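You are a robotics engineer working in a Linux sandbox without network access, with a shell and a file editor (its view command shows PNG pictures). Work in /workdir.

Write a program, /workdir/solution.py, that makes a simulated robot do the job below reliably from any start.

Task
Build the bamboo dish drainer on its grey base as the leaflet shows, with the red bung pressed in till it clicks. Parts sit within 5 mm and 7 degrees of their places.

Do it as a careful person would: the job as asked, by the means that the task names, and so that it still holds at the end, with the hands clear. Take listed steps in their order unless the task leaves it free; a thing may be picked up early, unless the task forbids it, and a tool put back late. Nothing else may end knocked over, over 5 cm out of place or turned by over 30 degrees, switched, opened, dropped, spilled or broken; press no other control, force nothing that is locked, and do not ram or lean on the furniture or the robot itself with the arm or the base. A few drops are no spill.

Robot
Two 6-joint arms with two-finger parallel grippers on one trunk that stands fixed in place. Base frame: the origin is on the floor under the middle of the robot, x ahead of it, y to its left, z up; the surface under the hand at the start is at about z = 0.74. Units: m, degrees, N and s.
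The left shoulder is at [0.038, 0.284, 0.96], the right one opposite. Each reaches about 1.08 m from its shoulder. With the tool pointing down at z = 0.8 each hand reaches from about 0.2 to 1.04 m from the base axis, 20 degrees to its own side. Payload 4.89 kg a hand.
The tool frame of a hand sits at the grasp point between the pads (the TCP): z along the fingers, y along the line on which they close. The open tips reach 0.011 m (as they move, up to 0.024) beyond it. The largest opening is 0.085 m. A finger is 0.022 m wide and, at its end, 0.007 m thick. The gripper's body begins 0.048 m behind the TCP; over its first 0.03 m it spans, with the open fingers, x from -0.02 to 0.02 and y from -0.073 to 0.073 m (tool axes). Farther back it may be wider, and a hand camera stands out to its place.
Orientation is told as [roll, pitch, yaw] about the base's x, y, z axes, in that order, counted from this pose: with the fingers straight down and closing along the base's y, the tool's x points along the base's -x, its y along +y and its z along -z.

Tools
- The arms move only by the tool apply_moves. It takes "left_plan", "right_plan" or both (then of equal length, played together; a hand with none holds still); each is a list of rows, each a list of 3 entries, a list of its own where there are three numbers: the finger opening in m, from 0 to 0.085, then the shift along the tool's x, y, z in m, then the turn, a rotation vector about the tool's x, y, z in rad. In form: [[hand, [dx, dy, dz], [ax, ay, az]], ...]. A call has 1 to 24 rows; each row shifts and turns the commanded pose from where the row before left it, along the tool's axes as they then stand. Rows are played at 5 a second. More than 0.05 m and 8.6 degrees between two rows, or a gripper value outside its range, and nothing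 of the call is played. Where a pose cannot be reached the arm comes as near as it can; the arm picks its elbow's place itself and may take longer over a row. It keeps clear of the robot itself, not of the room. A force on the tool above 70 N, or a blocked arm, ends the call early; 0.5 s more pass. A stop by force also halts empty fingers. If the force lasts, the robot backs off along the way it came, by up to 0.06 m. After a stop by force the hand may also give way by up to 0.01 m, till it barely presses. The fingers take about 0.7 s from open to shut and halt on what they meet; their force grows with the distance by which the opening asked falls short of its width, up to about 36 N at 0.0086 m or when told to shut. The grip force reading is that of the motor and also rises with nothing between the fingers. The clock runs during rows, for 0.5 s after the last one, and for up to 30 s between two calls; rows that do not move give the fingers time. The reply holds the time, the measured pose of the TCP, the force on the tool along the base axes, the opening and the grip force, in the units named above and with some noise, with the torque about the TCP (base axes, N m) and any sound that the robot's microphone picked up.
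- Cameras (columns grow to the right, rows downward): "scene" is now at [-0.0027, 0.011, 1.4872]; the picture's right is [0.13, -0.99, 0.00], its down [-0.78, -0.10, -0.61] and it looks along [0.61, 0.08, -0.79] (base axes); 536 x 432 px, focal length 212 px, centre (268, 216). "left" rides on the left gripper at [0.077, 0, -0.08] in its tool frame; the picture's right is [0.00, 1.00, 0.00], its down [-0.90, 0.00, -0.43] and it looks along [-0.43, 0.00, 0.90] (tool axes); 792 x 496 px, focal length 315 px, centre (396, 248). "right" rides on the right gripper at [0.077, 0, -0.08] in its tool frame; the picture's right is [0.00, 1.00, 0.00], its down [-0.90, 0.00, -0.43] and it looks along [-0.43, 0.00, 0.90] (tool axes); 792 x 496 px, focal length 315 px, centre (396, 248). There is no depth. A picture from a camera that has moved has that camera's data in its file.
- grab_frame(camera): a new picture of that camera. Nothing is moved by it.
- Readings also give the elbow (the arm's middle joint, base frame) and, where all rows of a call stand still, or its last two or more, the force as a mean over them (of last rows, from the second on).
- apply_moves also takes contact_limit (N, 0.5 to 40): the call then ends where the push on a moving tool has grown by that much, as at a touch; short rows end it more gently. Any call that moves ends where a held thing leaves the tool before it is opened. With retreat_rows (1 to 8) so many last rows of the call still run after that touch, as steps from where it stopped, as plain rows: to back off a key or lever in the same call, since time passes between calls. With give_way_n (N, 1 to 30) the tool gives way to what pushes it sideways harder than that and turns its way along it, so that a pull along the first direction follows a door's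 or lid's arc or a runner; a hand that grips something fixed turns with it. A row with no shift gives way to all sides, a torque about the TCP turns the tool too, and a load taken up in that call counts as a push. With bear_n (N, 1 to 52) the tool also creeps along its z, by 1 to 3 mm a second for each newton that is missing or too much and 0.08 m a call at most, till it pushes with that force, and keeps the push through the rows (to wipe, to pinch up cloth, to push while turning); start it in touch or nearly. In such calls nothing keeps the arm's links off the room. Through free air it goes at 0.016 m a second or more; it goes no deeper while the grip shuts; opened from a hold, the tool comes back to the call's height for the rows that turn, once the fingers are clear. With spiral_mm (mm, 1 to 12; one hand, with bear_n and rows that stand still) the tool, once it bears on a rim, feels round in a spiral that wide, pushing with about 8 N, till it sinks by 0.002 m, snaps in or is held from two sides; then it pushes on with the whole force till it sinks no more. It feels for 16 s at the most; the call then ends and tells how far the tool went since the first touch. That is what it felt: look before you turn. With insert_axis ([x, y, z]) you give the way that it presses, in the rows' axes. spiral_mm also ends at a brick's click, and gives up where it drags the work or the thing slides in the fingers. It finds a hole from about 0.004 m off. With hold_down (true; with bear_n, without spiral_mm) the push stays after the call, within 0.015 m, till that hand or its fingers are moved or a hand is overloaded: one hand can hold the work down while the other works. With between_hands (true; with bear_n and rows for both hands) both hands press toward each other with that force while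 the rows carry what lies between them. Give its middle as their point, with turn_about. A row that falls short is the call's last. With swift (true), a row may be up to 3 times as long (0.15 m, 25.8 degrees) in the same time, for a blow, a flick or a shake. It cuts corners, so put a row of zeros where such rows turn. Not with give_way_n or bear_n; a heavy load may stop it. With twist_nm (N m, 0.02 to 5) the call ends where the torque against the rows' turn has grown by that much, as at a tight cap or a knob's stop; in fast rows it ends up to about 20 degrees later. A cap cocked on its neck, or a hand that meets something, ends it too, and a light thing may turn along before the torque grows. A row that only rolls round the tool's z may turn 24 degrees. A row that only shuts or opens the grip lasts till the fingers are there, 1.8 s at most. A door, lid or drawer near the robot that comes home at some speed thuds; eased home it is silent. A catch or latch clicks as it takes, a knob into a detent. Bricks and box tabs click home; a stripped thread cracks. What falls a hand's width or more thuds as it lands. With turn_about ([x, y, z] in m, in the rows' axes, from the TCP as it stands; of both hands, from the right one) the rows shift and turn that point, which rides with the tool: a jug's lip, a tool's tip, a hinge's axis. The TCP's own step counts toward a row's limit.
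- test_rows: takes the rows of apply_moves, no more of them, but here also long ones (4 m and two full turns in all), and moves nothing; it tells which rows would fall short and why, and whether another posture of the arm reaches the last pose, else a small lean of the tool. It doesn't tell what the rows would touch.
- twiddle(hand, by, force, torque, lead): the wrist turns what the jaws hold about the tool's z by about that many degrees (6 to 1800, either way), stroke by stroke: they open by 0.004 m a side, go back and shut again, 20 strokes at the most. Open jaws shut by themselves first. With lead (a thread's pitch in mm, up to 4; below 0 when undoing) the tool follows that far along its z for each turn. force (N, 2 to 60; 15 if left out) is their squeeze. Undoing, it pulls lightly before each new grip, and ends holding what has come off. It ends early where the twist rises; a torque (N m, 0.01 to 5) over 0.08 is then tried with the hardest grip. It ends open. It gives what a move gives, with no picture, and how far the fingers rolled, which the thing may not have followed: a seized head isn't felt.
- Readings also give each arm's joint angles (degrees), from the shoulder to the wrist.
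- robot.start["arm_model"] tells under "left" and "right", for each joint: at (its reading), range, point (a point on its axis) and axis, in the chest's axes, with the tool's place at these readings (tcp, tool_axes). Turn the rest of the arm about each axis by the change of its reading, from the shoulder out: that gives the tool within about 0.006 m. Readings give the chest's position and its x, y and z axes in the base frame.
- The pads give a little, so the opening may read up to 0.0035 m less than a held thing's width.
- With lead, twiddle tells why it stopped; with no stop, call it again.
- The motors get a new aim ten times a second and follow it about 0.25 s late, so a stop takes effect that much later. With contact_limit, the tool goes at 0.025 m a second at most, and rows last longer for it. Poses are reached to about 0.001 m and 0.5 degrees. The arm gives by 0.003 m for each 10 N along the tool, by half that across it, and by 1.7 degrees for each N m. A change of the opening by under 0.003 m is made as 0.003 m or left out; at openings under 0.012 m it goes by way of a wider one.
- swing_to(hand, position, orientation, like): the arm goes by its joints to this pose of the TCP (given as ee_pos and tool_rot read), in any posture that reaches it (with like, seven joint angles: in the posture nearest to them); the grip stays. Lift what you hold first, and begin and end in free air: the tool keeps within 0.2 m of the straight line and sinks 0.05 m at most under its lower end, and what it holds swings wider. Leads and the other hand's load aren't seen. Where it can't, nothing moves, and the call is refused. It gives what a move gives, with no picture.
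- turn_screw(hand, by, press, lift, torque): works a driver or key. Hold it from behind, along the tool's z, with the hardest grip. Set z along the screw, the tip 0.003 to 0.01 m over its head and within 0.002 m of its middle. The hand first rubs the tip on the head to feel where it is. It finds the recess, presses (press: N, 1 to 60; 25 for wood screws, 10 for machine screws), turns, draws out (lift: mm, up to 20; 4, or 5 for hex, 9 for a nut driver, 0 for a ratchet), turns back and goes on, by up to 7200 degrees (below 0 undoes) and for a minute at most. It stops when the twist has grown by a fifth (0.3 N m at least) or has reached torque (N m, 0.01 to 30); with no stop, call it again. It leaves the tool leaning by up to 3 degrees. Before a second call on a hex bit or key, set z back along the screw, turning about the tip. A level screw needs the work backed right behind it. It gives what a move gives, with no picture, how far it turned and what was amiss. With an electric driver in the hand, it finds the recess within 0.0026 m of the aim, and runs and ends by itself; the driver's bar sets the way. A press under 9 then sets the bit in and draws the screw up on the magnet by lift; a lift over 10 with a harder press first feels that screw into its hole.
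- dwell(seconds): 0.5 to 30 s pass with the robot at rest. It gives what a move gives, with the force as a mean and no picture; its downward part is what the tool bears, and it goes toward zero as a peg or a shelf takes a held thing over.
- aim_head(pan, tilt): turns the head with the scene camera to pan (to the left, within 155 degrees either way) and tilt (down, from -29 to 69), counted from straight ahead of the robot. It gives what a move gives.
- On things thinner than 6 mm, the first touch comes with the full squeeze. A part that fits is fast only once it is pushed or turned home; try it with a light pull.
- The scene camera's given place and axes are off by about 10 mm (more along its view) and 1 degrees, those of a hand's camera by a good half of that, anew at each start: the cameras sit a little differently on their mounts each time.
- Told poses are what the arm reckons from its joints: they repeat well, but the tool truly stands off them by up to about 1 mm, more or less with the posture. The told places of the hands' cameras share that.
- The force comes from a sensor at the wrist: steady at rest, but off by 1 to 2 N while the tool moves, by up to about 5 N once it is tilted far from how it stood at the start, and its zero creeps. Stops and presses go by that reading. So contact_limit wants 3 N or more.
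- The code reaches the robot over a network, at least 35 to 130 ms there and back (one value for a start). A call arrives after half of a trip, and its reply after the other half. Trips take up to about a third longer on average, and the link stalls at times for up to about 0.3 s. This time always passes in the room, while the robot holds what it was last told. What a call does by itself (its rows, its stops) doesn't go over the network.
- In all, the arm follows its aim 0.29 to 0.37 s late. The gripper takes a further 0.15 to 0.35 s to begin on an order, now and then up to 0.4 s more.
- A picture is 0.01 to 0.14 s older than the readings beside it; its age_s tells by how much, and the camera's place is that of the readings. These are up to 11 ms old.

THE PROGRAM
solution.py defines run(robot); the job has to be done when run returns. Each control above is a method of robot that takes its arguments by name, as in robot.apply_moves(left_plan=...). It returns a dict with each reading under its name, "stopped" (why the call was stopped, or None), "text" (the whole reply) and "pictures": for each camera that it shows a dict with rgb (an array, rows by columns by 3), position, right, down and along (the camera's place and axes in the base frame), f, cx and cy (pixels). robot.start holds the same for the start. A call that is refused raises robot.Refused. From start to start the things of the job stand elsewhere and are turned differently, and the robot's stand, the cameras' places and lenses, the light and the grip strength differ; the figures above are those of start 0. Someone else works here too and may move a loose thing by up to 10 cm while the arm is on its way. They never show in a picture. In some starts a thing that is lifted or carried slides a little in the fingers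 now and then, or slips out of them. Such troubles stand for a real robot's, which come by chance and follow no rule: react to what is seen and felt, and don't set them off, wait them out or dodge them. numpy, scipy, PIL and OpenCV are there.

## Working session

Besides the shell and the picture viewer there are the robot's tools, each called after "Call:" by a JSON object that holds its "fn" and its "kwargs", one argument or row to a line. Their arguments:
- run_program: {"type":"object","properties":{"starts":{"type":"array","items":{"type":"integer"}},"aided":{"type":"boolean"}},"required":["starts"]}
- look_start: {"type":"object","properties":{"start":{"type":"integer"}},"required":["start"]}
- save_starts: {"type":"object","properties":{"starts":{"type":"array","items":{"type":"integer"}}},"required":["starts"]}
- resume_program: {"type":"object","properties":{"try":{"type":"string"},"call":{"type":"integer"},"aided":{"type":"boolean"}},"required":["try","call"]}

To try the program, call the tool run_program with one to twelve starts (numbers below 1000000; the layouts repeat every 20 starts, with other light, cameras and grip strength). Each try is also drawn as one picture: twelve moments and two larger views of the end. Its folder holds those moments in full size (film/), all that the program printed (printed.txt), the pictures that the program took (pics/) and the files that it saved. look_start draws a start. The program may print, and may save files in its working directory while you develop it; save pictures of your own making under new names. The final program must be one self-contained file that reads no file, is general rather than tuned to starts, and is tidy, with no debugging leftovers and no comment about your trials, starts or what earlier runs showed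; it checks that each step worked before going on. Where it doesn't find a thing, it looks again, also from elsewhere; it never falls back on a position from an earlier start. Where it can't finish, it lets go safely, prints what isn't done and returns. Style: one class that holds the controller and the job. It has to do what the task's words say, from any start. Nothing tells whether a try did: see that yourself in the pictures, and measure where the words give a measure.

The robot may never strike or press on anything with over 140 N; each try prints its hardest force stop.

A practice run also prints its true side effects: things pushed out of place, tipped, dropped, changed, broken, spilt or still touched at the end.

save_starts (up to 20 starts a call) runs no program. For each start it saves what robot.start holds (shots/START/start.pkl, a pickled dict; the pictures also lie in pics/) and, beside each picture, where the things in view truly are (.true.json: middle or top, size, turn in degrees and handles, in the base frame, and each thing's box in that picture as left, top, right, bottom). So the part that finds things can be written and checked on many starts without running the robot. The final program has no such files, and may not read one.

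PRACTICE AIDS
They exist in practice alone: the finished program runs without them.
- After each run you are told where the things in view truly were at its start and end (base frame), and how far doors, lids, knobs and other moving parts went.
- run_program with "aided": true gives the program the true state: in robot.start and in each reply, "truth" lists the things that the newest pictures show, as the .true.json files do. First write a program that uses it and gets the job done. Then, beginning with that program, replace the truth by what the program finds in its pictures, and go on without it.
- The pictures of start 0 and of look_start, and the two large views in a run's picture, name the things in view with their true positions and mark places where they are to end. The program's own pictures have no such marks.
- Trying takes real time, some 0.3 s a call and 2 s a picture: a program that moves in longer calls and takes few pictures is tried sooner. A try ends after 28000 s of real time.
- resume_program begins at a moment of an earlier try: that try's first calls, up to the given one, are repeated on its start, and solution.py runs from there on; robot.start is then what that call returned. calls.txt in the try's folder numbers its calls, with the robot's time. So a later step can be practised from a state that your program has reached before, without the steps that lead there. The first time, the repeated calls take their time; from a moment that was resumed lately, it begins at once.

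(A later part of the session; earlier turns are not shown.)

```bash
cd /workdir && cat src/c_hand.py src/d_sight.py
```

```text
# ---------------------------------------------------------------- hands and arms

class PadShape:
    """The edges of the two finger pads that stand out in the picture of their own camera."""

    def __init__(self, gap):
        tip, found = tip_reach(gap), []
        for sign in (-1, 1):
            inner, grey, outer = (sign * (gap / 2 + d * MM) for d in (0, 1.38, 6.53))
            near, top = 11 * MM, tip - 37.5 * MM
            for start, end, bright, count in (
                    ((-near, inner, top + 2 * MM), (-near, inner, tip - 5 * MM), -sign * EY, 24),
                    ((-7 * MM, inner, tip), (7 * MM, inner, tip), EZ, 16),
                    ((near, grey, top + 2 * MM), (near, grey, tip - 6 * MM), sign * EY, 24),
                    ((near, outer, top + 4 * MM), (near, outer, tip - 12 * MM), -sign * EY, 18),
                    ((near, grey + sign * MM, top), (near, outer - sign * MM, top), EZ, 8)):
                line = np.linspace(start, end, count)
                ones = np.ones((count, 1))
                found.append((line, ones * unit(line[1] - line[0]), ones * bright, np.ones(count, int)))
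        self.lines = tuple(np.concatenate(column) for column in zip(*found))

    def outline(self, eye, up):
        return self.lines


def tip_reach(gap):
    """How far the finger tips reach beyond the TCP at this opening."""
    return np.sqrt(0.0575 ** 2 - (gap / 2 - 0.0057) ** 2) - 0.033


def hand_boxes(gap):
    """The gripper with its camera as (pose, half size) boxes in the tool frame."""
    tip, half = tip_reach(gap) / MM, gap / 2 / MM
    swing = np.arcsin((half - 5.7) / 57.5) - np.arcsin(37 / 57.5)
    elbow = np.array([30.6, -83.7]) + turn(-swing * EZ)[:2, :2] @ (32.5, -6.0)
    boxes = []

    def add(x, y, z):
        solid = box(x, y, z)
        boxes.append((make_pose(pos=solid.centre), solid.half))

    def link(start, end, width, thickness, sign):
        start, end = (np.array([0, sign * p[0], p[1]]) * MM for p in (start, end))
        size = np.array([width, thickness, np.linalg.norm(end - start) / MM + thickness]) * MM / 2
        way = end - start
        boxes.append((make_pose(turn(np.arctan2(-way[1], way[2]) * EX), (start + end) / 2), size))

    for sign in (-1, 1):
        add((-11, 11), sign * np.array([half, half + 7.5]), (tip - 37.5, tip))
        add((-8, 8), sign * np.array([half + 7.5, half + 13.2]), (tip - 42, tip - 6.5))
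        knuckle, heel = (half + 7.5, tip - 44), (half + 25.5, tip - 51)
        link(knuckle, (13.2, -80), 39, 12, sign)
        link(knuckle, heel, 27, 11, sign)
        link(heel, elbow, 28, 12, sign)
        link(elbow, (30.6, -83.7), 14, 14, sign)
    add((-16, 16), (-27, 27), (-75, -48))
    add((-20, 20), (-42, 42), (-100, -70))
    for a, b in ((38, 16), (29, 29), (16, 38)):
        add((-a, a), (-b, b), (-200, -97))
    add((-57, -30), (-18, 18), (-132, -83))
    add((36, 68), (-8, 8), (-130, -102))
    add((61, 99), (-18, 18), (-121, -82))
    return boxes


class Hull:
    """Boxes in the tool frame, for telling how much room there is around them."""

    def __init__(self, boxes):
        self.poses, self.halves = np.array([b[0] for b in boxes]), np.array([b[1] for b in boxes])
        self.corners = np.vstack([carry_points(pose, CORNERS * half) for pose, half in boxes])
        self.low, self.high = self.corners.min(0) - AMPLE_ROOM, self.corners.max(0) + AMPLE_ROOM

    def room(self, tool, points):
        local = carry_points(invert(tool), points)
        local = local[((local > self.low) & (local < self.high)).all(1)]
        beyond = abs((local - self.poses[:, None, :3, 3]) @ self.poses[:, :3, :3]) - self.halves[:, None]
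        return np.sqrt(np.square(np.maximum(beyond, 0)).sum(2).min(initial=AMPLE_ROOM ** 2))


@functools.lru_cache(maxsize=None)
def hand_hull(gap):
    return Hull(hand_boxes(gap))


def arm_posture(hand, tools):
    """For tool poses: the arm's span, bearing and wrist roll, whether it is possible, and balls that cover it."""
    side = 1 if hand == "left" else -1
    shoulder = np.array([0.06, 0.42 * side, 0.96])
    x, z = tools[..., :3, 0], tools[..., :3, 2]
    wrist = tools[..., :3, 3] - 0.2422 * z
    dx, dy, _ = np.moveaxis(wrist - shoulder, -1, 0)
    bearing = np.arctan2(dy, dx) + side * np.arcsin(np.minimum(0.134 / np.hypot(dx, dy), 1))
    across = np.stack([-np.sin(bearing), np.cos(bearing), 0 * bearing], -1)
    outward = unit(np.cross(z, across))
    bend = wrist - 0.1 * outward
    hinge = bend + 0.127 * side * across
    span = np.linalg.norm(hinge - shoulder, axis=-1)
    roll = np.arctan2(dot(np.cross(outward, x), z), -dot(outward, x))
    fold = np.arccos(np.clip((span ** 2 + 0.392 ** 2 - 0.425 ** 2) / (2 * 0.392 * span), -1, 1))[..., None]
    back = unit(shoulder - hinge)
    forearm = np.cos(fold) * back + np.sin(fold) * np.cross(across, back)
    along = (hinge + length * forearm for length in (0, 0.08, 0.16, 0.27, 0.392))
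    balls = np.stack([wrist, bend, (bend + hinge) / 2, *along], -2)
    possible = (span > 0.2) & (span < 0.805) & (abs(roll) < 168 * DEG) & (abs(dot(z, across)) < 0.93)
    return SimpleNamespace(span=span, bearing=bearing, roll=roll, possible=possible, balls=balls)


@functools.lru_cache(maxsize=None)
def parked_arm(hand):
    """Points all around a parked hand and its arm."""
    tool = make_pose(TOOL_DOWN, PARKED[hand])
    centres = carry_points(tool, [(0, 0, -0.04), (0, 0, -0.11), (0, 0, -0.18), (0.05, 0, -0.1)])
    centres = np.vstack([centres, arm_posture(hand, tool).balls])
    return (centres[:, None] + 0.07 * unit(RANDOM.normal(size=(200, 3)))).reshape(-1, 3)


def sweep(hand, start, end):
    """Poses from start to end that lean and roll evenly, the way round that the wrist can go."""
    leans, yaws = [], []
    for tool in (start, end):
        lean = turn_between(-EZ, tool[:3, 2])
        posture = arm_posture(hand, tool)
        near = posture.bearing + posture.roll
        leans.append(turn_vector(lean))
        yaws.append(near + wrap(heading(lean.T @ tool[:3, :3] @ TOOL_DOWN) - near))
    way = end[:3, 3] - start[:3, 3]
    count = max(np.linalg.norm(way) / 0.04, (np.linalg.norm(leans[1] - leans[0]) + abs(yaws[1] - yaws[0])) / 0.13)
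    shares = np.linspace(0, 1, int(count) + 2)[:, None]
    rots = turn(leans[0] + shares * (leans[1] - leans[0])) @ turn((yaws[0] + shares * (yaws[1] - yaws[0])) * EZ)
    return make_pose(rots @ TOOL_DOWN, start[:3, 3] + shares * way)


def way_out(tool):
    """The most upward direction in which the fingers slide along what is between them."""
    return unit(EZ - tool[:3, 1] * tool[2, 1])


@functools.lru_cache(maxsize=None)
def grips(shape):
    """The ways to grip a shape: the tool's pose in its frame, the width, and how awkward it is.

    A firm grip is one to set the part in with.
    """
    pad_spots = [(0, 11, 0), (0, 6, 0.7), (0, 3.5, 2)]
    pad_spots += [(s * aside, *rest) for aside, *rest in ((5, 6, 1), (3.5, 4, 1.8), (7.6, 3.4, 2.5)) for s in (-1, 1)]
    found = []
    for roll, yaw, point, width, cost in shape.holds:
        pitches = range(-165, 181, 15) if shape.is_round or yaw else (0, -20, 20, -35, 35)
        for pitch, (aside, bite, poor) in itertools.product(pitches, pad_spots):
            rot = turn(yaw * DEG * EZ) @ turn(roll * DEG * EX) @ TOOL_DOWN @ turn(pitch * DEG * EY)
            pos = np.multiply(point, MM) + rot @ (aside * MM, 0, bite * MM - tip_reach(width * MM))
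            firm = cost < 3 and (poor < 2.5 or shape in (PEG, POST)) and abs(pitch) <= (30 if shape is BUNG else 60)
            found.append(SimpleNamespace(tool=make_pose(rot, pos), width=width * MM, firm=firm,
                                         cost=cost + poor + min(max(pitch, 0) / 15, 2)))
    hulls = [hand_hull(round(grip.width + 0.002, 4)) for grip in found]
    return [grip for grip, hull in zip(found, hulls) if hull.room(grip.tool, shape.skin(0.002)) > 0.6 * MM]


def firm_grips(shape):
    return [grip for grip in grips(shape) if grip.firm]


# ---------------------------------------------------------------- pictures

def camera_pose(picture):
    axes = np.transpose([picture[key] for key in ("right", "down", "along")])
    return make_pose(Rotation.from_matrix(axes).as_matrix(), picture["position"])


def disc(size):
    return cv2.getStructuringElement(cv2.MORPH_ELLIPSE, (size, size))


def hidden(eye, points, boxes, margin=1.2 * MM):
    """Which points lie behind one of the (pose, half size) boxes."""
    if not boxes or not len(points):
        return np.zeros(len(points), bool)
    poses, half = np.array([b[0] for b in boxes]), np.array([b[1] for b in boxes]) + margin
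    start = np.einsum("mji,mj->mi", poses[:, :3, :3], eye - poses[:, :3, 3])
    outside = (abs(start) > half).any(1)
    rays = (points - eye) @ poses[outside, :3, :3] + 1e-12
    near, far = ((s * half - start)[outside, None] / rays for s in (-1, 1))
    enter, leave = np.minimum(near, far).max(2), np.maximum(near, far).min(2)
    return ((enter < leave) & (enter < 1) & (enter > 0)).any(0)


class View:
    """A picture, with the pose and the opening of the hand that took it."""

    def __init__(self, picture, mount, hand=None, tool=np.eye(4), gap=FULL_OPEN):
        self.rgb = cv2.GaussianBlur(picture["rgb"].astype(np.float32), (0, 0), 0.6)
        self.focal, self.centre = picture["f"], np.array([picture["cx"], picture["cy"]]) - 0.5
        self.mount, self.hand, self.tool, self.gap = mount, hand, tool, gap
        self.hand_boxes = [(tool @ pose, half) for pose, half in hand_boxes(gap)] if hand else []

    @property
    def camera(self):
        return self.tool @ self.mount

    def project(self, points):
        local = carry_points(invert(self.camera), points)
        return local[..., :2] / np.maximum(local[..., 2:], 1e-3) * self.focal + self.centre

    def within(self, pixels, margin=0):
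        size = np.array(self.rgb.shape[1::-1]) - 1
        return ((pixels >= margin) & (pixels <= size - margin)).all(-1)

    def sample(self, image, poses, points):
        """For each pose, the values of a picture-sized image where the points show; zero outside it."""
        relative = (invert(self.camera) @ poses).astype(np.float32)
        x, y, z = (relative[:, k, :3] @ np.float32(points).T + relative[:, k, 3:] for k in range(3))
        scale = np.float32(self.focal) / np.maximum(z, 1e-3)
        column, row = np.float32(self.centre)
        return cv2.remap(image, x * scale + column, y * scale + row, cv2.INTER_LINEAR)

    def over_area(self, bench):
        """Which pixels look onto the working stretch of the bench."""
        camera = invert(bench) @ self.camera
        pixels = np.dstack(np.meshgrid(*map(np.arange, self.rgb.shape[1::-1])))
        rays = (pixels - self.centre) / self.focal @ camera[:3, :2].T + camera[:3, 2]
        spots = camera[:2, 3] + rays[..., :2] * camera[2, 3] / np.maximum(-rays[..., 2:], 1e-6)
        low, high = np.transpose([AREA_X, AREA_Y])
        return ((spots > low) & (spots < high)).all(2)

    def colours(self, middle, bench):
        """For each colour an image of votes from -1 to 1, judged against the white bench around middle."""
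        grid = np.mgrid[-0.2:0.2:30j, -0.25:0.25:40j, 0:0:1j].reshape(3, -1).T + (*middle[:2], BENCH_HEIGHT)
        top = self.sample(self.rgb, np.eye(4)[None], grid)[0][self.within(self.project(grid))]
        white = np.median(top[top.min(1) >= np.percentile(top.min(1), 65)], 0) if len(top) else 200
        logs = np.log(self.rgb / white + 0.04)
        red, blue, level = logs[..., 0] - logs[..., 1], logs[..., 2] - logs[..., 1], logs.mean(2)
        green, warm = (red < -0.13) & (blue < -0.04), (red - blue > 0.35) & (red > 0.04)
        dotted = cv2.morphologyEx(level, cv2.MORPH_BLACKHAT, disc(7)) > 0.08
        steel = (~green & ~warm & (dotted | (level < -0.6) | (level > 0.2))).astype(np.uint8)
        inside = self.over_area(bench)
        steel = cv2.morphologyEx(cv2.morphologyEx(steel, cv2.MORPH_CLOSE, disc(13)), cv2.MORPH_OPEN, disc(7)) * inside
        for contour in cv2.findContours(steel, cv2.RETR_EXTERNAL, cv2.CHAIN_APPROX_SIMPLE)[0]:
            if max(cv2.boundingRect(contour)[2:]) < 160:
                cv2.fillConvexPoly(steel, cv2.convexHull(contour), 1)
        grey = ~green & (cv2.blur(blue - red, (3, 3)) - 0.15 * level > 0.065)
        votes = {"green": 2.0 * green + warm - 1, "grey": 2.0 * grey + (warm & ~grey) - 1, "steel": 2.0 * steel - 1,
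                 "red": 2.0 * (red > 0.65) - 1, "wood": 2.0 * (warm & (red <= 0.65)) - 1}
        return {colour: image * inside if colour in ("wood", "steel") else image for colour, image in votes.items()}

    def masked(self, votes, boxes):
        """The votes with none where the hand or one of the boxes shows."""
        image = votes.astype(np.float32)
        for pose, half in self.hand_boxes + boxes:
            corners = carry_points(pose, CORNERS * (half + MM))
            if carry_points(invert(self.camera), corners)[:, 2].min() > 0.01:
                cv2.fillConvexPoly(image, cv2.convexHull(self.project(corners).round().astype(np.int32)), 0)
        return image

    def slopes(self):
        """How brightness and warmth change along the rows and down the columns."""
        rgb = cv2.GaussianBlur(self.rgb, (0, 0), 1.0)
        level, warmth = rgb.mean(2), rgb[..., 0] - rgb[..., 1:].mean(2)
        scale = cv2.blur(level, (9, 9)) + 40
        return np.dstack([np.gradient(image, axis=axis) / scale for image in (level, warmth) for axis in (1, 0)])

    def find_edges(self, pixels, normals, cue, reach):
        """Looks along each normal for an edge: how far off it lies, and how strong it is."""
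        offsets = np.arange(-2 * round(2 * reach + 2), 2 * round(2 * reach + 2) + 1) / 2
        along = normals[:, None, ::-1] * (1, -1)
        grid = (pixels[:, None] + normals[:, None] * offsets[:, None]).astype(np.float32)
        profile = sum(cv2.remap(self.rgb, grid + np.float32(s * along), None, cv2.INTER_LINEAR,
                                borderMode=cv2.BORDER_REPLICATE) for s in (-1, 0, 1)) / 3
        level = profile.mean(2)
        warmth = profile[..., 0] - profile[..., 1:].mean(2)
        scale = level.mean(1, keepdims=True) + 40
        change = np.linalg.norm(profile[:, 2:] - profile[:, :-2], axis=2) / np.sqrt(3) / scale
        brighter, warmer = ((v[:, 2:] - v[:, :-2]) / scale for v in (level, warmth))
        strength = edge_strength(cue[:, None], change, brighter, warmer)
        peak = (strength[:, 1:-1] >= strength[:, :-2]) & (strength[:, 1:-1] > strength[:, 2:])
        merit = np.sqrt(np.maximum(strength[:, 1:-1], 0)) * peak * np.exp(-0.5 * (offsets[2:-2] / reach) ** 2)
        rows, best = np.arange(len(pixels)), merit.argmax(1)
        before, top, after = (strength[rows, best + k] for k in range(3))
        offset = offsets[best + 2] + np.clip(0.25 * (before - after) / (before - 2 * top + after - 1e-9), -0.3, 0.3)
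        return offset, np.where(merit[rows, best] > 0, top, 0)


def edge_strength(cue, change, brighter, warmer):
    return np.where(cue == 2, 0.5 * change + warmer, np.where(cue == 1, brighter, change))


class Sighting:
    """The edges of one shape in one view; the shape's pose is given in the frame of carrier."""

    def __init__(self, shape, pose, view, boxes=(), carrier=np.eye(4)):
        self.view, self.carrier = view, carrier
        place = carrier @ pose
        points, along, side, cue = shape.outline(carry_points(invert(place), view.camera[:3, 3]), place[2, :3])
        world = carry_points(place, points)
        pixels = view.project(world)
        way = view.project(carry_points(place, points + 0.1 * MM * along)) - pixels
        normals = unit(way)[:, ::-1] * (1, -1)
        toward = view.project(carry_points(place, points + 0.1 * MM * side)) - pixels
        normals *= np.where(dot(normals, toward) < 0, -1, 1)[:, None]
        keep = view.within(pixels, 6) & ~hidden(view.camera[:3, 3], world, boxes)
        self.points, self.normals, self.cue = points[keep], normals[keep], cue[keep]

    def match(self, poses):
        """For each of many poses, the sum of how well the picture shows an edge at some of the points."""
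        some = slice(None, None, len(self.points) // 200 + 1)
        if not len(self.points):
            return np.zeros(len(poses))
        slopes = self.view.sample(self.view.slopes, self.carrier @ poses, self.points[some])
        x, y = np.float32(self.normals[some]).T
        brighter, warmer = (slopes[..., k] * x + slopes[..., k + 1] * y for k in (0, 2))
        strength = edge_strength(self.cue[some], np.sqrt(brighter ** 2 + 0.25 * warmer ** 2), brighter, warmer)
        return np.tanh(strength / 0.05).sum(1) * some.step

    def measure(self, pose, reach):
        """Per edge point: its miss in pixels, a weight, and the miss's slopes by shape and camera twist."""
        if not len(self.points):
            return np.zeros(0), np.zeros(0), np.zeros((0, 6)), np.zeros((0, 6))
        relative = invert(self.view.camera) @ self.carrier @ pose
        local = carry_points(relative, self.points)
        flat = local[:, :2] / local[:, 2:]
        miss, strength = self.view.find_edges(flat * self.view.focal + self.view.centre, self.normals, self.cue, reach)
        slope = np.c_[self.normals, -dot(self.normals, flat)] * self.view.focal / local[:, 2:]
        own = slope @ relative[:3, :3]
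        weight = np.clip((strength - 0.008) / 0.04, 0, 1)
        return miss, weight, np.c_[own, np.cross(self.points, own)], -np.c_[slope, np.cross(local, slope)]


def robust(miss, weight, reach):
    """Weights of edge points; neighbours share their errors, so each counts for little."""
    return 0.5 * weight / (1 + (miss / (0.4 * reach)) ** 2)


def fit_pose(shape, pose, looks, spread, expected=None):
    """Moves a shape onto its edges in the looks, each (view, boxes that may hide it, carrier).

    spread tells how far it may be from the expected pose, along and about the carrier's axes.
    Returns the pose, the number of edge points, the share of them that were met, a proof from both,
    and the support: that share among the points that pin the pose down in its least confirmed direction.
    """
    expected = pose if expected is None else expected
    stiffness = np.diag(1 / np.square(spread))
    for step, reach in enumerate((4, 3, 2, 1.5, 1.5)):
        if step in (0, 2):
            sightings = [Sighting(shape, pose, *look) for look in looks]
        miss, weight, slopes, _ = (np.concatenate(c) for c in zip(*(s.measure(pose, reach) for s in sightings)))
        axes = np.kron(np.eye(2), pose[:3, :3])
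        weighted = slopes.T * robust(miss, weight, reach)
        twist = np.linalg.solve(weighted @ slopes + axes.T @ stiffness @ axes,
                                weighted @ miss - axes.T @ stiffness @ pose_offset(pose, expected))
        pose = pose @ twist_pose(twist)
    met = (abs(miss - slopes @ twist) < 1.0) * np.minimum(2 * weight, 1)
    support = eigvalsh(*(slopes.T * w @ slopes + 4 * axes.T @ stiffness @ axes for w in (met, 1))).min()
    return SimpleNamespace(pose=pose, count=len(met), share=met.sum() / max(len(met), 1), proof=(met - 0.6).sum(),
                           support=support, strain=np.square(pose_offset(pose, expected) / spread).sum())


def convincing(shape, fit):
    """Whether a fit shows that the shape is there.

    Wood stands out best, so most is asked of it, and yet more of a rail, which also fits when one hole off.
    """
    if shape.colour != "wood":
        return fit.share > 0.45
    return fit.share > 0.58 and fit.support > (1.4 - fit.share if shape is RAIL else 0.22)


def look_alikes(shape):
    """The moves after which a shape looks much the same: a bar's rolls, and a rail's shifts by one hole."""
    rolls = [make_pose(turn(k * 90 * DEG * EX)) for k in range(4 if shape in (FOOT, RAIL) else 1)]
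    return rolls + [make_pose(pos=sign * (HOLES[0] - HOLES[1]) * MM * EX) for sign in (-1, 1) if shape is RAIL]


def climb(score, pose, spread, count):
    """Tries random poses ever closer around the best so far; returns that pose and its score."""
    for shrink in (1, 0.5, 0.25, 0.1):
        twists = RANDOM.normal(size=(count if shrink == 1 else count // 4, 6)) * spread * shrink
        twists[0] = 0
        poses = nudged(pose, twists)
        scores = score(poses)
        pose = poses[scores.argmax()]
    return pose, scores.max()


def seek_pose(shape, pose, looks, spread, count=2000):
    """Like fit_pose, for a shape that may be many pixels off."""
    sightings = [Sighting(shape, pose, *look) for look in looks]
    start = climb(lambda poses: sum(s.match(poses) for s in sightings), pose, spread, count)[0]
    return max((fit_pose(shape, p, looks, spread, pose) for p in (pose, start)), key=lambda fit: fit.share)


def guess_poses(shape, ballots, region, count):
    """The likeliest resting poses of a shape over the points region, from (view, votes) pairs."""

    def likeness(poses, points):
        votes = np.array([view.sample(image, poses, points) for view, image in ballots])
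        seen = abs(votes).sum(0)
        return (np.maximum(1.5 * votes.sum(0) - 0.5 * seen, -seen) / np.maximum(seen, min(2, len(ballots)))).mean(1)

    guesses = []
    for rest in shape.rests:
        inner, outer = shape.probes(rest)

        def score(poses):
            return likeness(poses, inner) - 0.5 * likeness(poses, outer)

        centres = region + shape.on_ground(rest)[:3, 3]
        core = inner @ rest.T
        core[:, :2] *= 0.8 * min(core[:, :2].std(0)) / max(core[:, :2].std(0))
        merit = likeness(make_pose(pos=centres), core[:20])
        centres = centres[np.argsort(-merit)[:min(700, (merit > 0.2).sum())]]
        yaws = [0.0] if shape.is_round and abs(rest[2, 2]) > 0.99 else np.arange(0, np.pi, 10 * DEG)
        if not len(centres):
            continue
        poses = make_pose(turn(np.outer(yaws, EZ))[:, None] @ rest, centres).reshape(-1, 4, 4)
        scores = score(poses)
        for _ in range(count):
            if scores.max() < 0.3:
                break
            best = poses[scores.argmax()]
            guesses.append(climb(score, best, freedom(shape) * (4, 4, 2, 10, 10, 70) * MM, 600))
            alike = abs(poses[:, :3, :3] - best[:3, :3]).max((1, 2)) < 0.4
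            apart = abs((poses[:, :3, 3] - best[:3, 3]) @ best[:3, :3]) / (0.4 * (shape.high - shape.low) + 0.004)
            scores[alike & (apart.max(1) < 1)] = -np.inf
    return sorted(guesses, key=lambda guess: -guess[1])


def calibrate(views, tray):
    """Tunes the views' camera mounts in place, on the finger pads and the tray; returns the tray's pose."""
    mounts = {view.hand: view.mount for view in views}
    columns = {hand: slice(6 + 6 * k, 12 + 6 * k) for k, hand in enumerate(mounts)}
    spread = np.r_[0.02, 0.02, 0.003, 0.001, 0.001, 0.1, np.tile([0.005] * 3 + [0.01] * 3, len(mounts))]
    moved = np.zeros(len(spread))
    for reach in (6, 5, 4, 3, 2, 1.5, 1.5, 1.2):
        normal, pull = np.diag(spread ** -2), -moved * spread ** -2
        for view in views:
            for shape, pose, look in ((TRAY, tray, (view, view.hand_boxes)),
                                      (PadShape(view.gap), np.eye(4), (view, (), view.tool))):
                miss, weight, by_shape, by_camera = Sighting(shape, pose, *look).measure(pose, reach)
                slopes = np.zeros((len(miss), len(spread)))
                slopes[:, :6], slopes[:, columns[view.hand]] = by_shape * (shape is TRAY), by_camera
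                weighted = slopes.T * robust(miss, weight, reach)
                normal, pull = normal + weighted @ slopes, pull + weighted @ miss
        step = np.linalg.solve(normal, pull)
        moved, tray = moved + step, tray @ twist_pose(step[:6])
        for hand, mount in mounts.items():
            mount[:] = mount @ twist_pose(step[columns[hand]])
    return tray
```

```bash
cd /workdir && cat src/e_job.py
```

```text
# ---------------------------------------------------------------- the job

LOOKOUTS = ((-0.04, 0.38), (-0.04, -0.37), (-0.03, 0), (0.04, -0.3), (-0.12, -0.45), (-0.1, 0.45))
SETTLED = np.array([1.5 * MM, 1.5 * MM, 0.4 * MM, 0.3 * DEG, 0.3 * DEG, 1 * DEG])
NUDGED = np.array([5 * MM, 5 * MM, 1.5 * MM, 1 * DEG, 1 * DEG, 3 * DEG])
GRIPPED = np.array([1 * MM, 0.3 * MM, 1 * MM, 0.3 * DEG, 1 * DEG, 0.3 * DEG])
SWUNG = np.array([4 * MM, 0.3 * MM, 7 * MM, 0.3 * DEG, 5 * DEG, 0.3 * DEG])
SLIDES = np.arange(-2, 9) * 1.5 * MM
MARGINS = (7 * MM, 4 * MM, 2.5 * MM)
SLACKS = ((0, 0), (0, 4), (-12, 0), (12, 0), (-12, 4), (12, 4), (-24, 1.5), (24, 1.5))
REACHED = np.repeat([3.5 * MM, 1.5 * DEG], 3)
TRUST = np.repeat([0.3, 0.12], 3)
HOME, LEEWAY = 2.2 * MM, 7 * MM
MOST_TRIES = 10
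HOVERS = (0.022, 0.045, 0.014, 0.03, 0.022, 0.045, 0.014, 0.03)
OFFSETS = np.mgrid[-3:3:25j, -3:3:25j, 0:1].reshape(3, -1).T * MM
CATCH = np.exp(-np.square(OFFSETS - OFFSETS[:, None]).sum(2) / (0.9 * MM) ** 2)


DBG = []


class Mishap(Exception):
    """A step did not work; the text tells what was noticed."""


class Thing:
    def __init__(self, shape, pose):
        self.shape, self.pose = shape, pose

    @property
    def centre(self):
        return self.pose[:3, 3]

    def points(self, spacing=0.005):
        return carry_points(self.pose, self.shape.skin(spacing))


class DrainerBuilder:
    """Moves one hand at a time, and keeps track of where everything on the bench is."""

    def __init__(self, robot):
        self.robot, self.readings = robot, robot.start
        self.aims = {hand: self.tool(hand) for hand in HANDS}
        self.openings = dict.fromkeys(HANDS, FULL_OPEN)
        self.told = {hand: invert(self.tool(hand)) @ camera_pose(robot.start["pictures"][hand]) for hand in HANDS}
        self.mounts = {hand: mount.copy() for hand, mount in self.told.items()}
        self.hand, self.parked = "left", set()
        self.tray, self.bench, self.things, self.held = None, None, [], None
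        self.leads, self.whim = [], 0

    # ------------------------------------------------------------ moving

    def tool(self, hand=None):
        """The measured pose of a hand."""
        hand = hand or self.hand
        rot = Rotation.from_euler("xyz", self.readings[hand + "_tool_rot"], degrees=True).as_matrix()
        return make_pose(rot @ TOOL_DOWN, self.readings[hand + "_ee_pos"])

    @property
    def aim(self):
        return self.aims[self.hand]

    @property
    def gap(self):
        return self.readings[self.hand + "_finger_gap"]

    @property
    def force(self):
        return np.array(self.readings[self.hand + "_force"])

    @property
    def clicked(self):
        return "snap" in str(self.readings.get("heard"))

    def move(self, poses, rest=0, step=0.045, **options):
        """Takes the tool through the poses in straight lines; returns why it didn't get there, if so.

        Rows count from the commanded pose, which is reckoned along and drawn gently to the readings.
        """
        path = [self.aim]
        for pose in poses:
            start, offset = path[-1], pose_offset(pose, path[-1])
            count = int(max(np.linalg.norm(offset[:3]) / step, np.linalg.norm(offset[3:]) / 0.14)) + 1
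            path += [nudged(start, offset * share) for share in np.arange(1, count + 1) / count]
        path += [path[-1]] * rest
        steps = [invert(before) @ after for before, after in zip(path, path[1:])]
        rows = [[float(self.openings[self.hand]), s[:3, 3].tolist(), turn_vector(s[:3, :3]).tolist()] for s in steps]
        self.parked.discard(self.hand)
        for first in range(0, len(rows), 24):
            self.readings = self.robot.apply_moves(**{self.hand + "_plan": rows[first:first + 24]}, **options)
            if self.readings["stopped"]:
                break
        stopped, tool, aim = self.readings["stopped"], self.tool(), path[-1]
        if stopped:
            way = unit(aim[:3, 3] - path[-2][:3, 3])
            aim = shifted(aim, way * (way @ (tool - aim)[:3, 3]))
        error = pose_offset(tool, aim)
        reached = (abs(error) < REACHED).all()
        pressing = "contact_limit" in options and not stopped
        self.aims[self.hand] = nudged(aim, TRUST * error) if reached else aim if pressing else tool
        DBG.append(("err", error)) if not reached and not pressing else 0
        if self.held and self.gap < self.held.grip.width - 0.005:
            name, self.held = self.held.shape.name, None
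            self.leads.append(tool[:3, 3])
            raise Mishap(f"the {name} has left the fingers")
        return stopped or (None if reached else "the arm has fallen short of its aim")

    def glide(self, poses, **options):
        """A move that nothing should stop."""
        stopped = self.move(poses, **options)
        if stopped:
            self.leads.append(self.tool()[:3, 3])
            raise Mishap(stopped)

    def set_opening(self, opening):
        self.openings[self.hand] = min(opening, FULL_OPEN)
        self.move([], rest=1)

    def obstacles(self, hand, but=None):
        """Points on all that a hand must keep off."""
        points = np.vstack([carry_points(self.bench, FENCE), parked_arm(OTHER[hand]),
                            *(thing.points() for thing in self.things if thing is not but)])
        return points[points[:, 2] > self.tray.centre[2] + 2 * MM]

    def level(self, points):
        """The height of the bench, or of what lies flat on it, under each point."""
        heights = np.full(len(points), self.bench[2, 3])
        for thing in self.things:
            if thing.shape in FLAT:
                over = (abs(carry_points(invert(thing.pose), points)) < thing.shape.high)[:, :2].all(1)
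                heights += over * FLAT[thing.shape]
        return heights

    def arm_room(self, balls, points=None):
        """How far the arm is from the wall, the bench and the points."""
        room = np.minimum(ARM_LIMIT + self.bench[1, 3] - balls[..., 1], balls[..., 2] - self.bench[2, 3] - 0.06).min(-1)
        if points is None:
            return room
        high = points[points[:, 2] > balls[:, 2].min() - 0.08]
        return np.min(np.linalg.norm(high - balls[:, None], axis=2) - 0.06, initial=room)

    def hand_room(self, tool, hull, points):
        """How far the hand is from the points and from what is under it."""
        corners = carry_points(tool, hull.corners)
        return min(hull.room(tool, points), (corners[:, 2] - self.level(corners)).min())

    def room(self, tool, hull, points):
        return min(self.hand_room(tool, hull, points), self.arm_room(arm_posture(self.hand, tool).balls, points))

    def hull(self, opening):
        """The hand on its way to an opening, with what it holds."""
        boxes = hand_boxes(self.gap) + hand_boxes(max(opening, self.gap))
        return Hull(boxes + self.load(np.eye(4)))

    def load(self, tool):
        """Boxes around the held thing."""
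        return self.held.shape.boxes(tool @ self.held.pose) if self.held else []

    def route(self, target):
        """The lowest way across from above the hand to above the target that leaves room, or the roomiest."""
        hull, points = self.hull(self.openings[self.hand]), self.obstacles(self.hand)
        across, options = sweep(self.hand, self.aim, target), []
        for tool in across[1:-1]:
            tool[1, 3] += 1.3 * min(self.arm_room(arm_posture(self.hand, tool).balls) - 0.01, 0)
        for height in np.arange(across[:, 2, 3].min(), self.bench[2, 3] + 0.42, 0.015):
            across[:, 2, 3] = np.maximum(across[:, 2, 3], height)
            postures = arm_posture(self.hand, across)
            room = min(self.hand_room(tool, hull, points) for tool in across)
            if room > 2 * MM and (postures.span < 0.812).all():
                arm = min(self.arm_room(balls, points) for balls in postures.balls)
                options.append((room + min(arm - 0.006, 0) / 2 - height / 50, across.copy()))
                if room > 0.9 * AMPLE_ROOM and arm > 0.006:
                    break
        if not options:
            raise Mishap("there is no free way for the hand")
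        return max(options, key=lambda option: option[0])[1]

    def travel(self, target, descend=True):
        """Up, across and down to the target, ending at rest."""
        across = self.route(target)
        up = [across[0]] * 2 if across[0][2, 3] > self.aim[2, 3] + MM else []
        down = [across[-1], target] if descend and across[-1][2, 3] > target[2, 3] + MM else []
        self.glide([*up, *across[1:], *down], rest=2)

    def park(self):
        if self.hand not in self.parked:
            self.travel(make_pose(TOOL_DOWN, PARKED[self.hand]))
            self.parked.add(self.hand)

    def use(self, hand):
        """Makes this the working hand, with the other one out of its way."""
        self.hand = OTHER[hand]
        self.park()
        self.hand = hand

    def hands_for(self, point):
        """Both hands, the one on that side of the tray first."""
        return HANDS if point[1] > self.tray.centre[1] + 0.1 else HANDS[::-1]

    # ------------------------------------------------------------ looking

    def look(self):
        """A picture by the working hand, which is at rest in free air."""
        picture = self.robot.grab_frame(camera=self.hand)["pictures"][self.hand]
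        tool = camera_pose(picture) @ invert(self.told[self.hand])
        return View(picture, self.mounts[self.hand], self.hand, tool, self.gap)

    def look_around(self, middle, distance, openings=(FULL_OPEN,) * 3):
        """Pictures of a point from up to three sides."""
        mount, points, views = self.mounts[self.hand], self.obstacles(self.hand), []
        sight = mount[:3, :3] @ unit(np.array([0, -0.19, 1]))
        bearing = arm_posture(self.hand, make_pose(TOOL_DOWN, middle)).bearing
        bearing += min(self.whim, 2) * RANDOM.uniform(-15, 15) * DEG
        for side, opening in zip((-1, 0, 1), (0, 0, 0) if self.held else openings):
            for swing, slant in ((70, 20), (55, 30), (40, 40), (70, 5), (35, 20), (35, 0)):
                rot = turn((bearing + side * swing * DEG) * EZ) @ TOOL_DOWN
                rot = rot @ turn((np.arctan2(-sight[0], sight[2]) - slant * DEG) * EY)
                tool = make_pose(rot, middle - rot @ (distance * sight + mount[:3, 3]))
                if arm_posture(self.hand, tool).possible and self.room(tool, self.hull(opening), points) > 0.018:
                    self.openings[self.hand] = opening
                    self.travel(tool)
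                    views.append(self.look())
                    break
        return views

    def looks(self, views, but=None):
        """The views, each with the boxes that may hide a thing in it."""
        others = [b for t in self.things if t is not but for b in t.shape.boxes(t.pose)]
        return [(view, view.hand_boxes + others + self.load(view.tool)) for view in views]

    def patch(self, middle, radius):
        """A grid of points around middle, on the bench or on what lies flat on it."""
        grid = np.mgrid[AREA_X[0]:AREA_X[1] + 0.03:0.005, AREA_Y[0]:AREA_Y[1]:0.005, 0:1].reshape(3, -1).T
        grid = carry_points(self.bench, grid)
        grid = grid[np.linalg.norm((grid - middle)[:, :2], axis=1) < radius]
        grid[:, 2] = self.level(grid)
        return grid

    def find_tray(self):
        """Finds the tray roughly with the head's camera, turning the head if need be."""
        region = np.mgrid[0.3:0.95:0.01, -0.4:0.5:0.01, 0:1].reshape(3, -1).T + BENCH_HEIGHT * EZ
        ahead = make_pose(pos=(0.6, 0, BENCH_HEIGHT))
        if self.tray:
            self.park()
        for pan in (None, 0, 15, -15):
            if pan is not None:
                self.readings = self.robot.aim_head(pan=pan, tilt=50)
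            picture = self.robot.grab_frame(camera="scene")["pictures"]["scene"]
            view = View(picture, camera_pose(picture))
            votes = view.masked(view.colours(ahead[:3, 3], ahead)["grey"], [])
            for pose, score in guess_poses(TRAY, [(view, votes)], region, 2):
                if score > 0.8:
                    self.bench = make_pose(turn(wrap(2 * heading(pose)) / 2 * EZ), (*pose[:2, 3], BENCH_HEIGHT))
                    self.tray = Thing(TRAY, self.bench)
                    self.things = [self.tray]
                    return
        raise Mishap("the base is nowhere to be seen")

    def calibrate_cameras(self):
        """Finds how each camera sits on its hand, and with that the tray's true place."""
        views = []
        for hand in HANDS[::-1]:
            self.use(hand)
            mount = self.mounts[hand] = self.told[hand].copy()
            own = self.look_around(self.tray.centre, 0.29, (FULL_OPEN, 0.05, 0.025))
            if len(own) < 2:
                raise Mishap("the hand can't look at the base from two sides")
            pads = seek_pose(PadShape(own[0].gap), np.eye(4), [(own[0], (), own[0].tool)],
                             np.repeat([8 * MM, 0.3 * DEG], 3), 20000)
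            mount[:] = invert(pads.pose) @ mount
            spread = np.array([0.012, 0.012, MM, 0.001, 0.001, 0.03])
            fits = [seek_pose(TRAY, self.tray.pose @ twin, self.looks(own[1:2], self.tray), spread, 6000)
                    for twin in TRAY.twins]
            self.tray.pose = calibrate(own, max(fits, key=lambda fit: fit.share).pose)
            views += own
        self.bench = self.tray.pose = calibrate(views, self.tray.pose)
        if min(fit_pose(TRAY, self.tray.pose, [look], SETTLED).share for look in self.looks(views, self.tray)) < 0.5:
            raise Mishap("the pictures of the base don't agree")

    def at_rest(self, thing):
        """Its pose, put right in height and tilt if it plainly stands on its seat or on level ground."""
        pose, shape = thing.pose, thing.shape
        up = np.sign(pose[2, 2]) * pose[:3, 2]
        if shape in FLAT or angle_between(up, EZ) > 3 * DEG:
            return pose
        if self.on_tray(thing):
            height = self.tray.centre[2] + next(place for place in PLACES if place.shape is shape).pose[2, 3]
        else:
            height = self.level(thing.centre[None])[0] - shape.low[2]
        if abs(height - pose[2, 3]) > 3.5 * MM:
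            return pose
        return make_pose(turn_between(up, EZ) @ pose[:3, :3], (*pose[:2, 3], height))

    def review(self, views, things):
        """Measures the things anew, and forgets those that are no longer there."""
        for thing in things:
            shape, looks = thing.shape, self.looks(views, thing)
            fit = fit_pose(shape, thing.pose, looks, SETTLED * freedom(shape), self.at_rest(thing))
            if fit.count < 40:
                continue
            if shape not in FLAT and (fit.share < 0.65 or fit.support < 0.3):
                wider = seek_pose(shape, thing.pose, looks, NUDGED * freedom(shape))
                fit = wider if wider.share > fit.share + 0.12 else fit
            DBG.append(("review", shape.name, fit.share, fit.support, fit.count, pose_offset(fit.pose, thing.pose)))
            if convincing(shape, fit):
                self.relocate(thing, fit.pose)
            elif thing is not self.tray:
                self.things.remove(thing)
                self.leads.append(thing.centre)
            elif fit.count >= 150 and fit.share < 0.3:
                self.leads.append(thing.centre)

    def things_near(self, point, radius):
        return [t for t in self.things if np.linalg.norm((t.points() - point)[:, :2], axis=1).min() < radius]

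    def relocate(self, thing, pose):
        """Gives a thing a new pose; what is on the tray goes with the tray."""
        change = pose @ invert(thing.pose)
        for rider in list(filter(self.on_tray, self.things)) if thing is self.tray else [thing]:
            rider.pose = change @ rider.pose

    def on_tray(self, thing):
        return (abs(carry_points(invert(self.tray.pose), thing.centre)) < TRAY.high)[:2].all()

    def missing(self, shape):
        return STOCK[shape] - sum(thing.shape is shape for thing in self.things + [self.held] if thing)

    def survey(self, middle, distance=0.45):
        """Looks the bench over around middle, and adds what it finds there to the known things."""
        middle = np.r_[middle[:2], self.tray.centre[2]]
        self.use(self.hand if self.held else self.hands_for(middle)[0])
        views = self.look_around(middle, distance)
        colours = [view.colours(middle, self.bench) for view in views]
        self.follow_tray(views, colours)
        self.review(views, self.things_near(middle, 0.45 * distance))
        for shapes in ((RACK, MAT), (RAIL, FOOT), (POST, PEG), (CUP, BUNG)):
            misses = 0
            while views and misses < 2:
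                misses += not self.discover(shapes, views, colours, middle, 0.65 * distance)

    def follow_tray(self, views, colours):
        """Finds the tray anew if the views don't show it where it was."""
        fit = fit_pose(TRAY, self.tray.pose, self.looks(views, self.tray), SETTLED * freedom(TRAY))
        if fit.count < 300 or fit.share > 0.5:
            return
        ballots = [(view, view.masked(votes["grey"], [])) for view, votes in zip(views, colours)]
        region = self.patch(self.tray.centre, 0.15) * (1, 1, 0) + self.bench[2, 3] * EZ
        for pose, _ in guess_poses(TRAY, ballots, region, 2):
            found = seek_pose(TRAY, TRAY.aligned(pose, self.tray.pose), [(view, view.hand_boxes) for view in views],
                              NUDGED * freedom(TRAY), 6000)
            DBG.append(("follow", fit.share, found.share, found.count, pose_offset(found.pose, self.tray.pose)))
            if found.share > max(0.4, fit.share + 0.1):
                return self.relocate(self.tray, found.pose)

    def discover(self, shapes, views, colours, middle, radius):
        """Adds the things of these shapes that the views show and that aren't known yet; tells whether any."""
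        known = [b for t in self.things if t.shape not in FLAT for b in t.shape.boxes(t.pose)]
        looks, fits, count, wanted = self.looks(views), [], len(self.things), sum(map(self.missing, shapes))
        region = self.patch(middle, radius)
        for shape in filter(self.missing, shapes):
            ballots = [(view, view.masked(votes[shape.colour], known + self.load(view.tool)))
                       for view, votes in zip(views, colours)]
            fits += [(shape, fit_pose(shape, self.tray.pose @ place.pose, looks, SETTLED))
                     for place in self.open_places() if place.shape is shape]
            for pose, score in guess_poses(MAT if shape is RACK else shape, ballots, region, wanted + 3):
                for half_turn in range(1 if shape is PEG or shape.is_round and abs(pose[2, 2]) > 0.95 else 2):
                    start = make_pose(turn(half_turn * np.pi * EZ) @ pose[:3, :3], pose[:3, 3])
                    fits.append((shape, seek_pose(shape, start, looks, NUDGED * freedom(shape), 1000)))
        for shape, fit in sorted(fits, key=lambda f: -f[1].proof):
            if self.missing(shape) and fit.share > 0.45 and not self.overlaps(Thing(shape, fit.pose)):
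                looks, spread = self.looks(views), NUDGED * freedom(shape) * (1, 1, 2, 2, 2, 1)
                for _ in range(2 if shape is RAIL else 1):
                    rivals = [seek_pose(shape, fit.pose @ move, looks, spread, 6000) for move in look_alikes(shape)]
                    fit = max(fit, *rivals, key=lambda f: f.proof)
                if fit.proof > 35 and not self.overlaps(Thing(shape, fit.pose)):
                    self.things.append(Thing(shape, self.at_rest(Thing(shape, fit.pose))))
                    DBG.append((shape.name, fit.share, fit.count, fit.pose, views[0].hand))
        return len(self.things) > count

    def overlaps(self, thing):
        """Whether a thing would be in the bench or in another thing."""
        points = thing.points()
        return points[:, 2].min() < self.bench[2, 3] - 3.5 * MM or any(
            other.shape.contains(carry_points(invert(other.pose), points), 1.5 * MM).mean() > 0.25
            for other in self.things if (other.shape in FLAT) == (thing.shape in FLAT))

    def find_everything(self):
        """Surveys where something was amiss, and then the whole bench, till nothing is missing.

        A hand that holds something only surveys the tray.
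        """
        leads = [self.tray.centre] if self.held else self.leads[-3:]
        for k, lead in enumerate(leads):
            if all(np.linalg.norm((lead - later)[:2]) > 0.15 for later in leads[k + 1:]):
                self.survey(lead, 0.36)
        for x, y in LOOKOUTS:
            if not self.held and any(self.missing(shape) for shape in STOCK):
                self.survey(carry_points(self.bench, (x, y, 0)))
        self.leads = []
```

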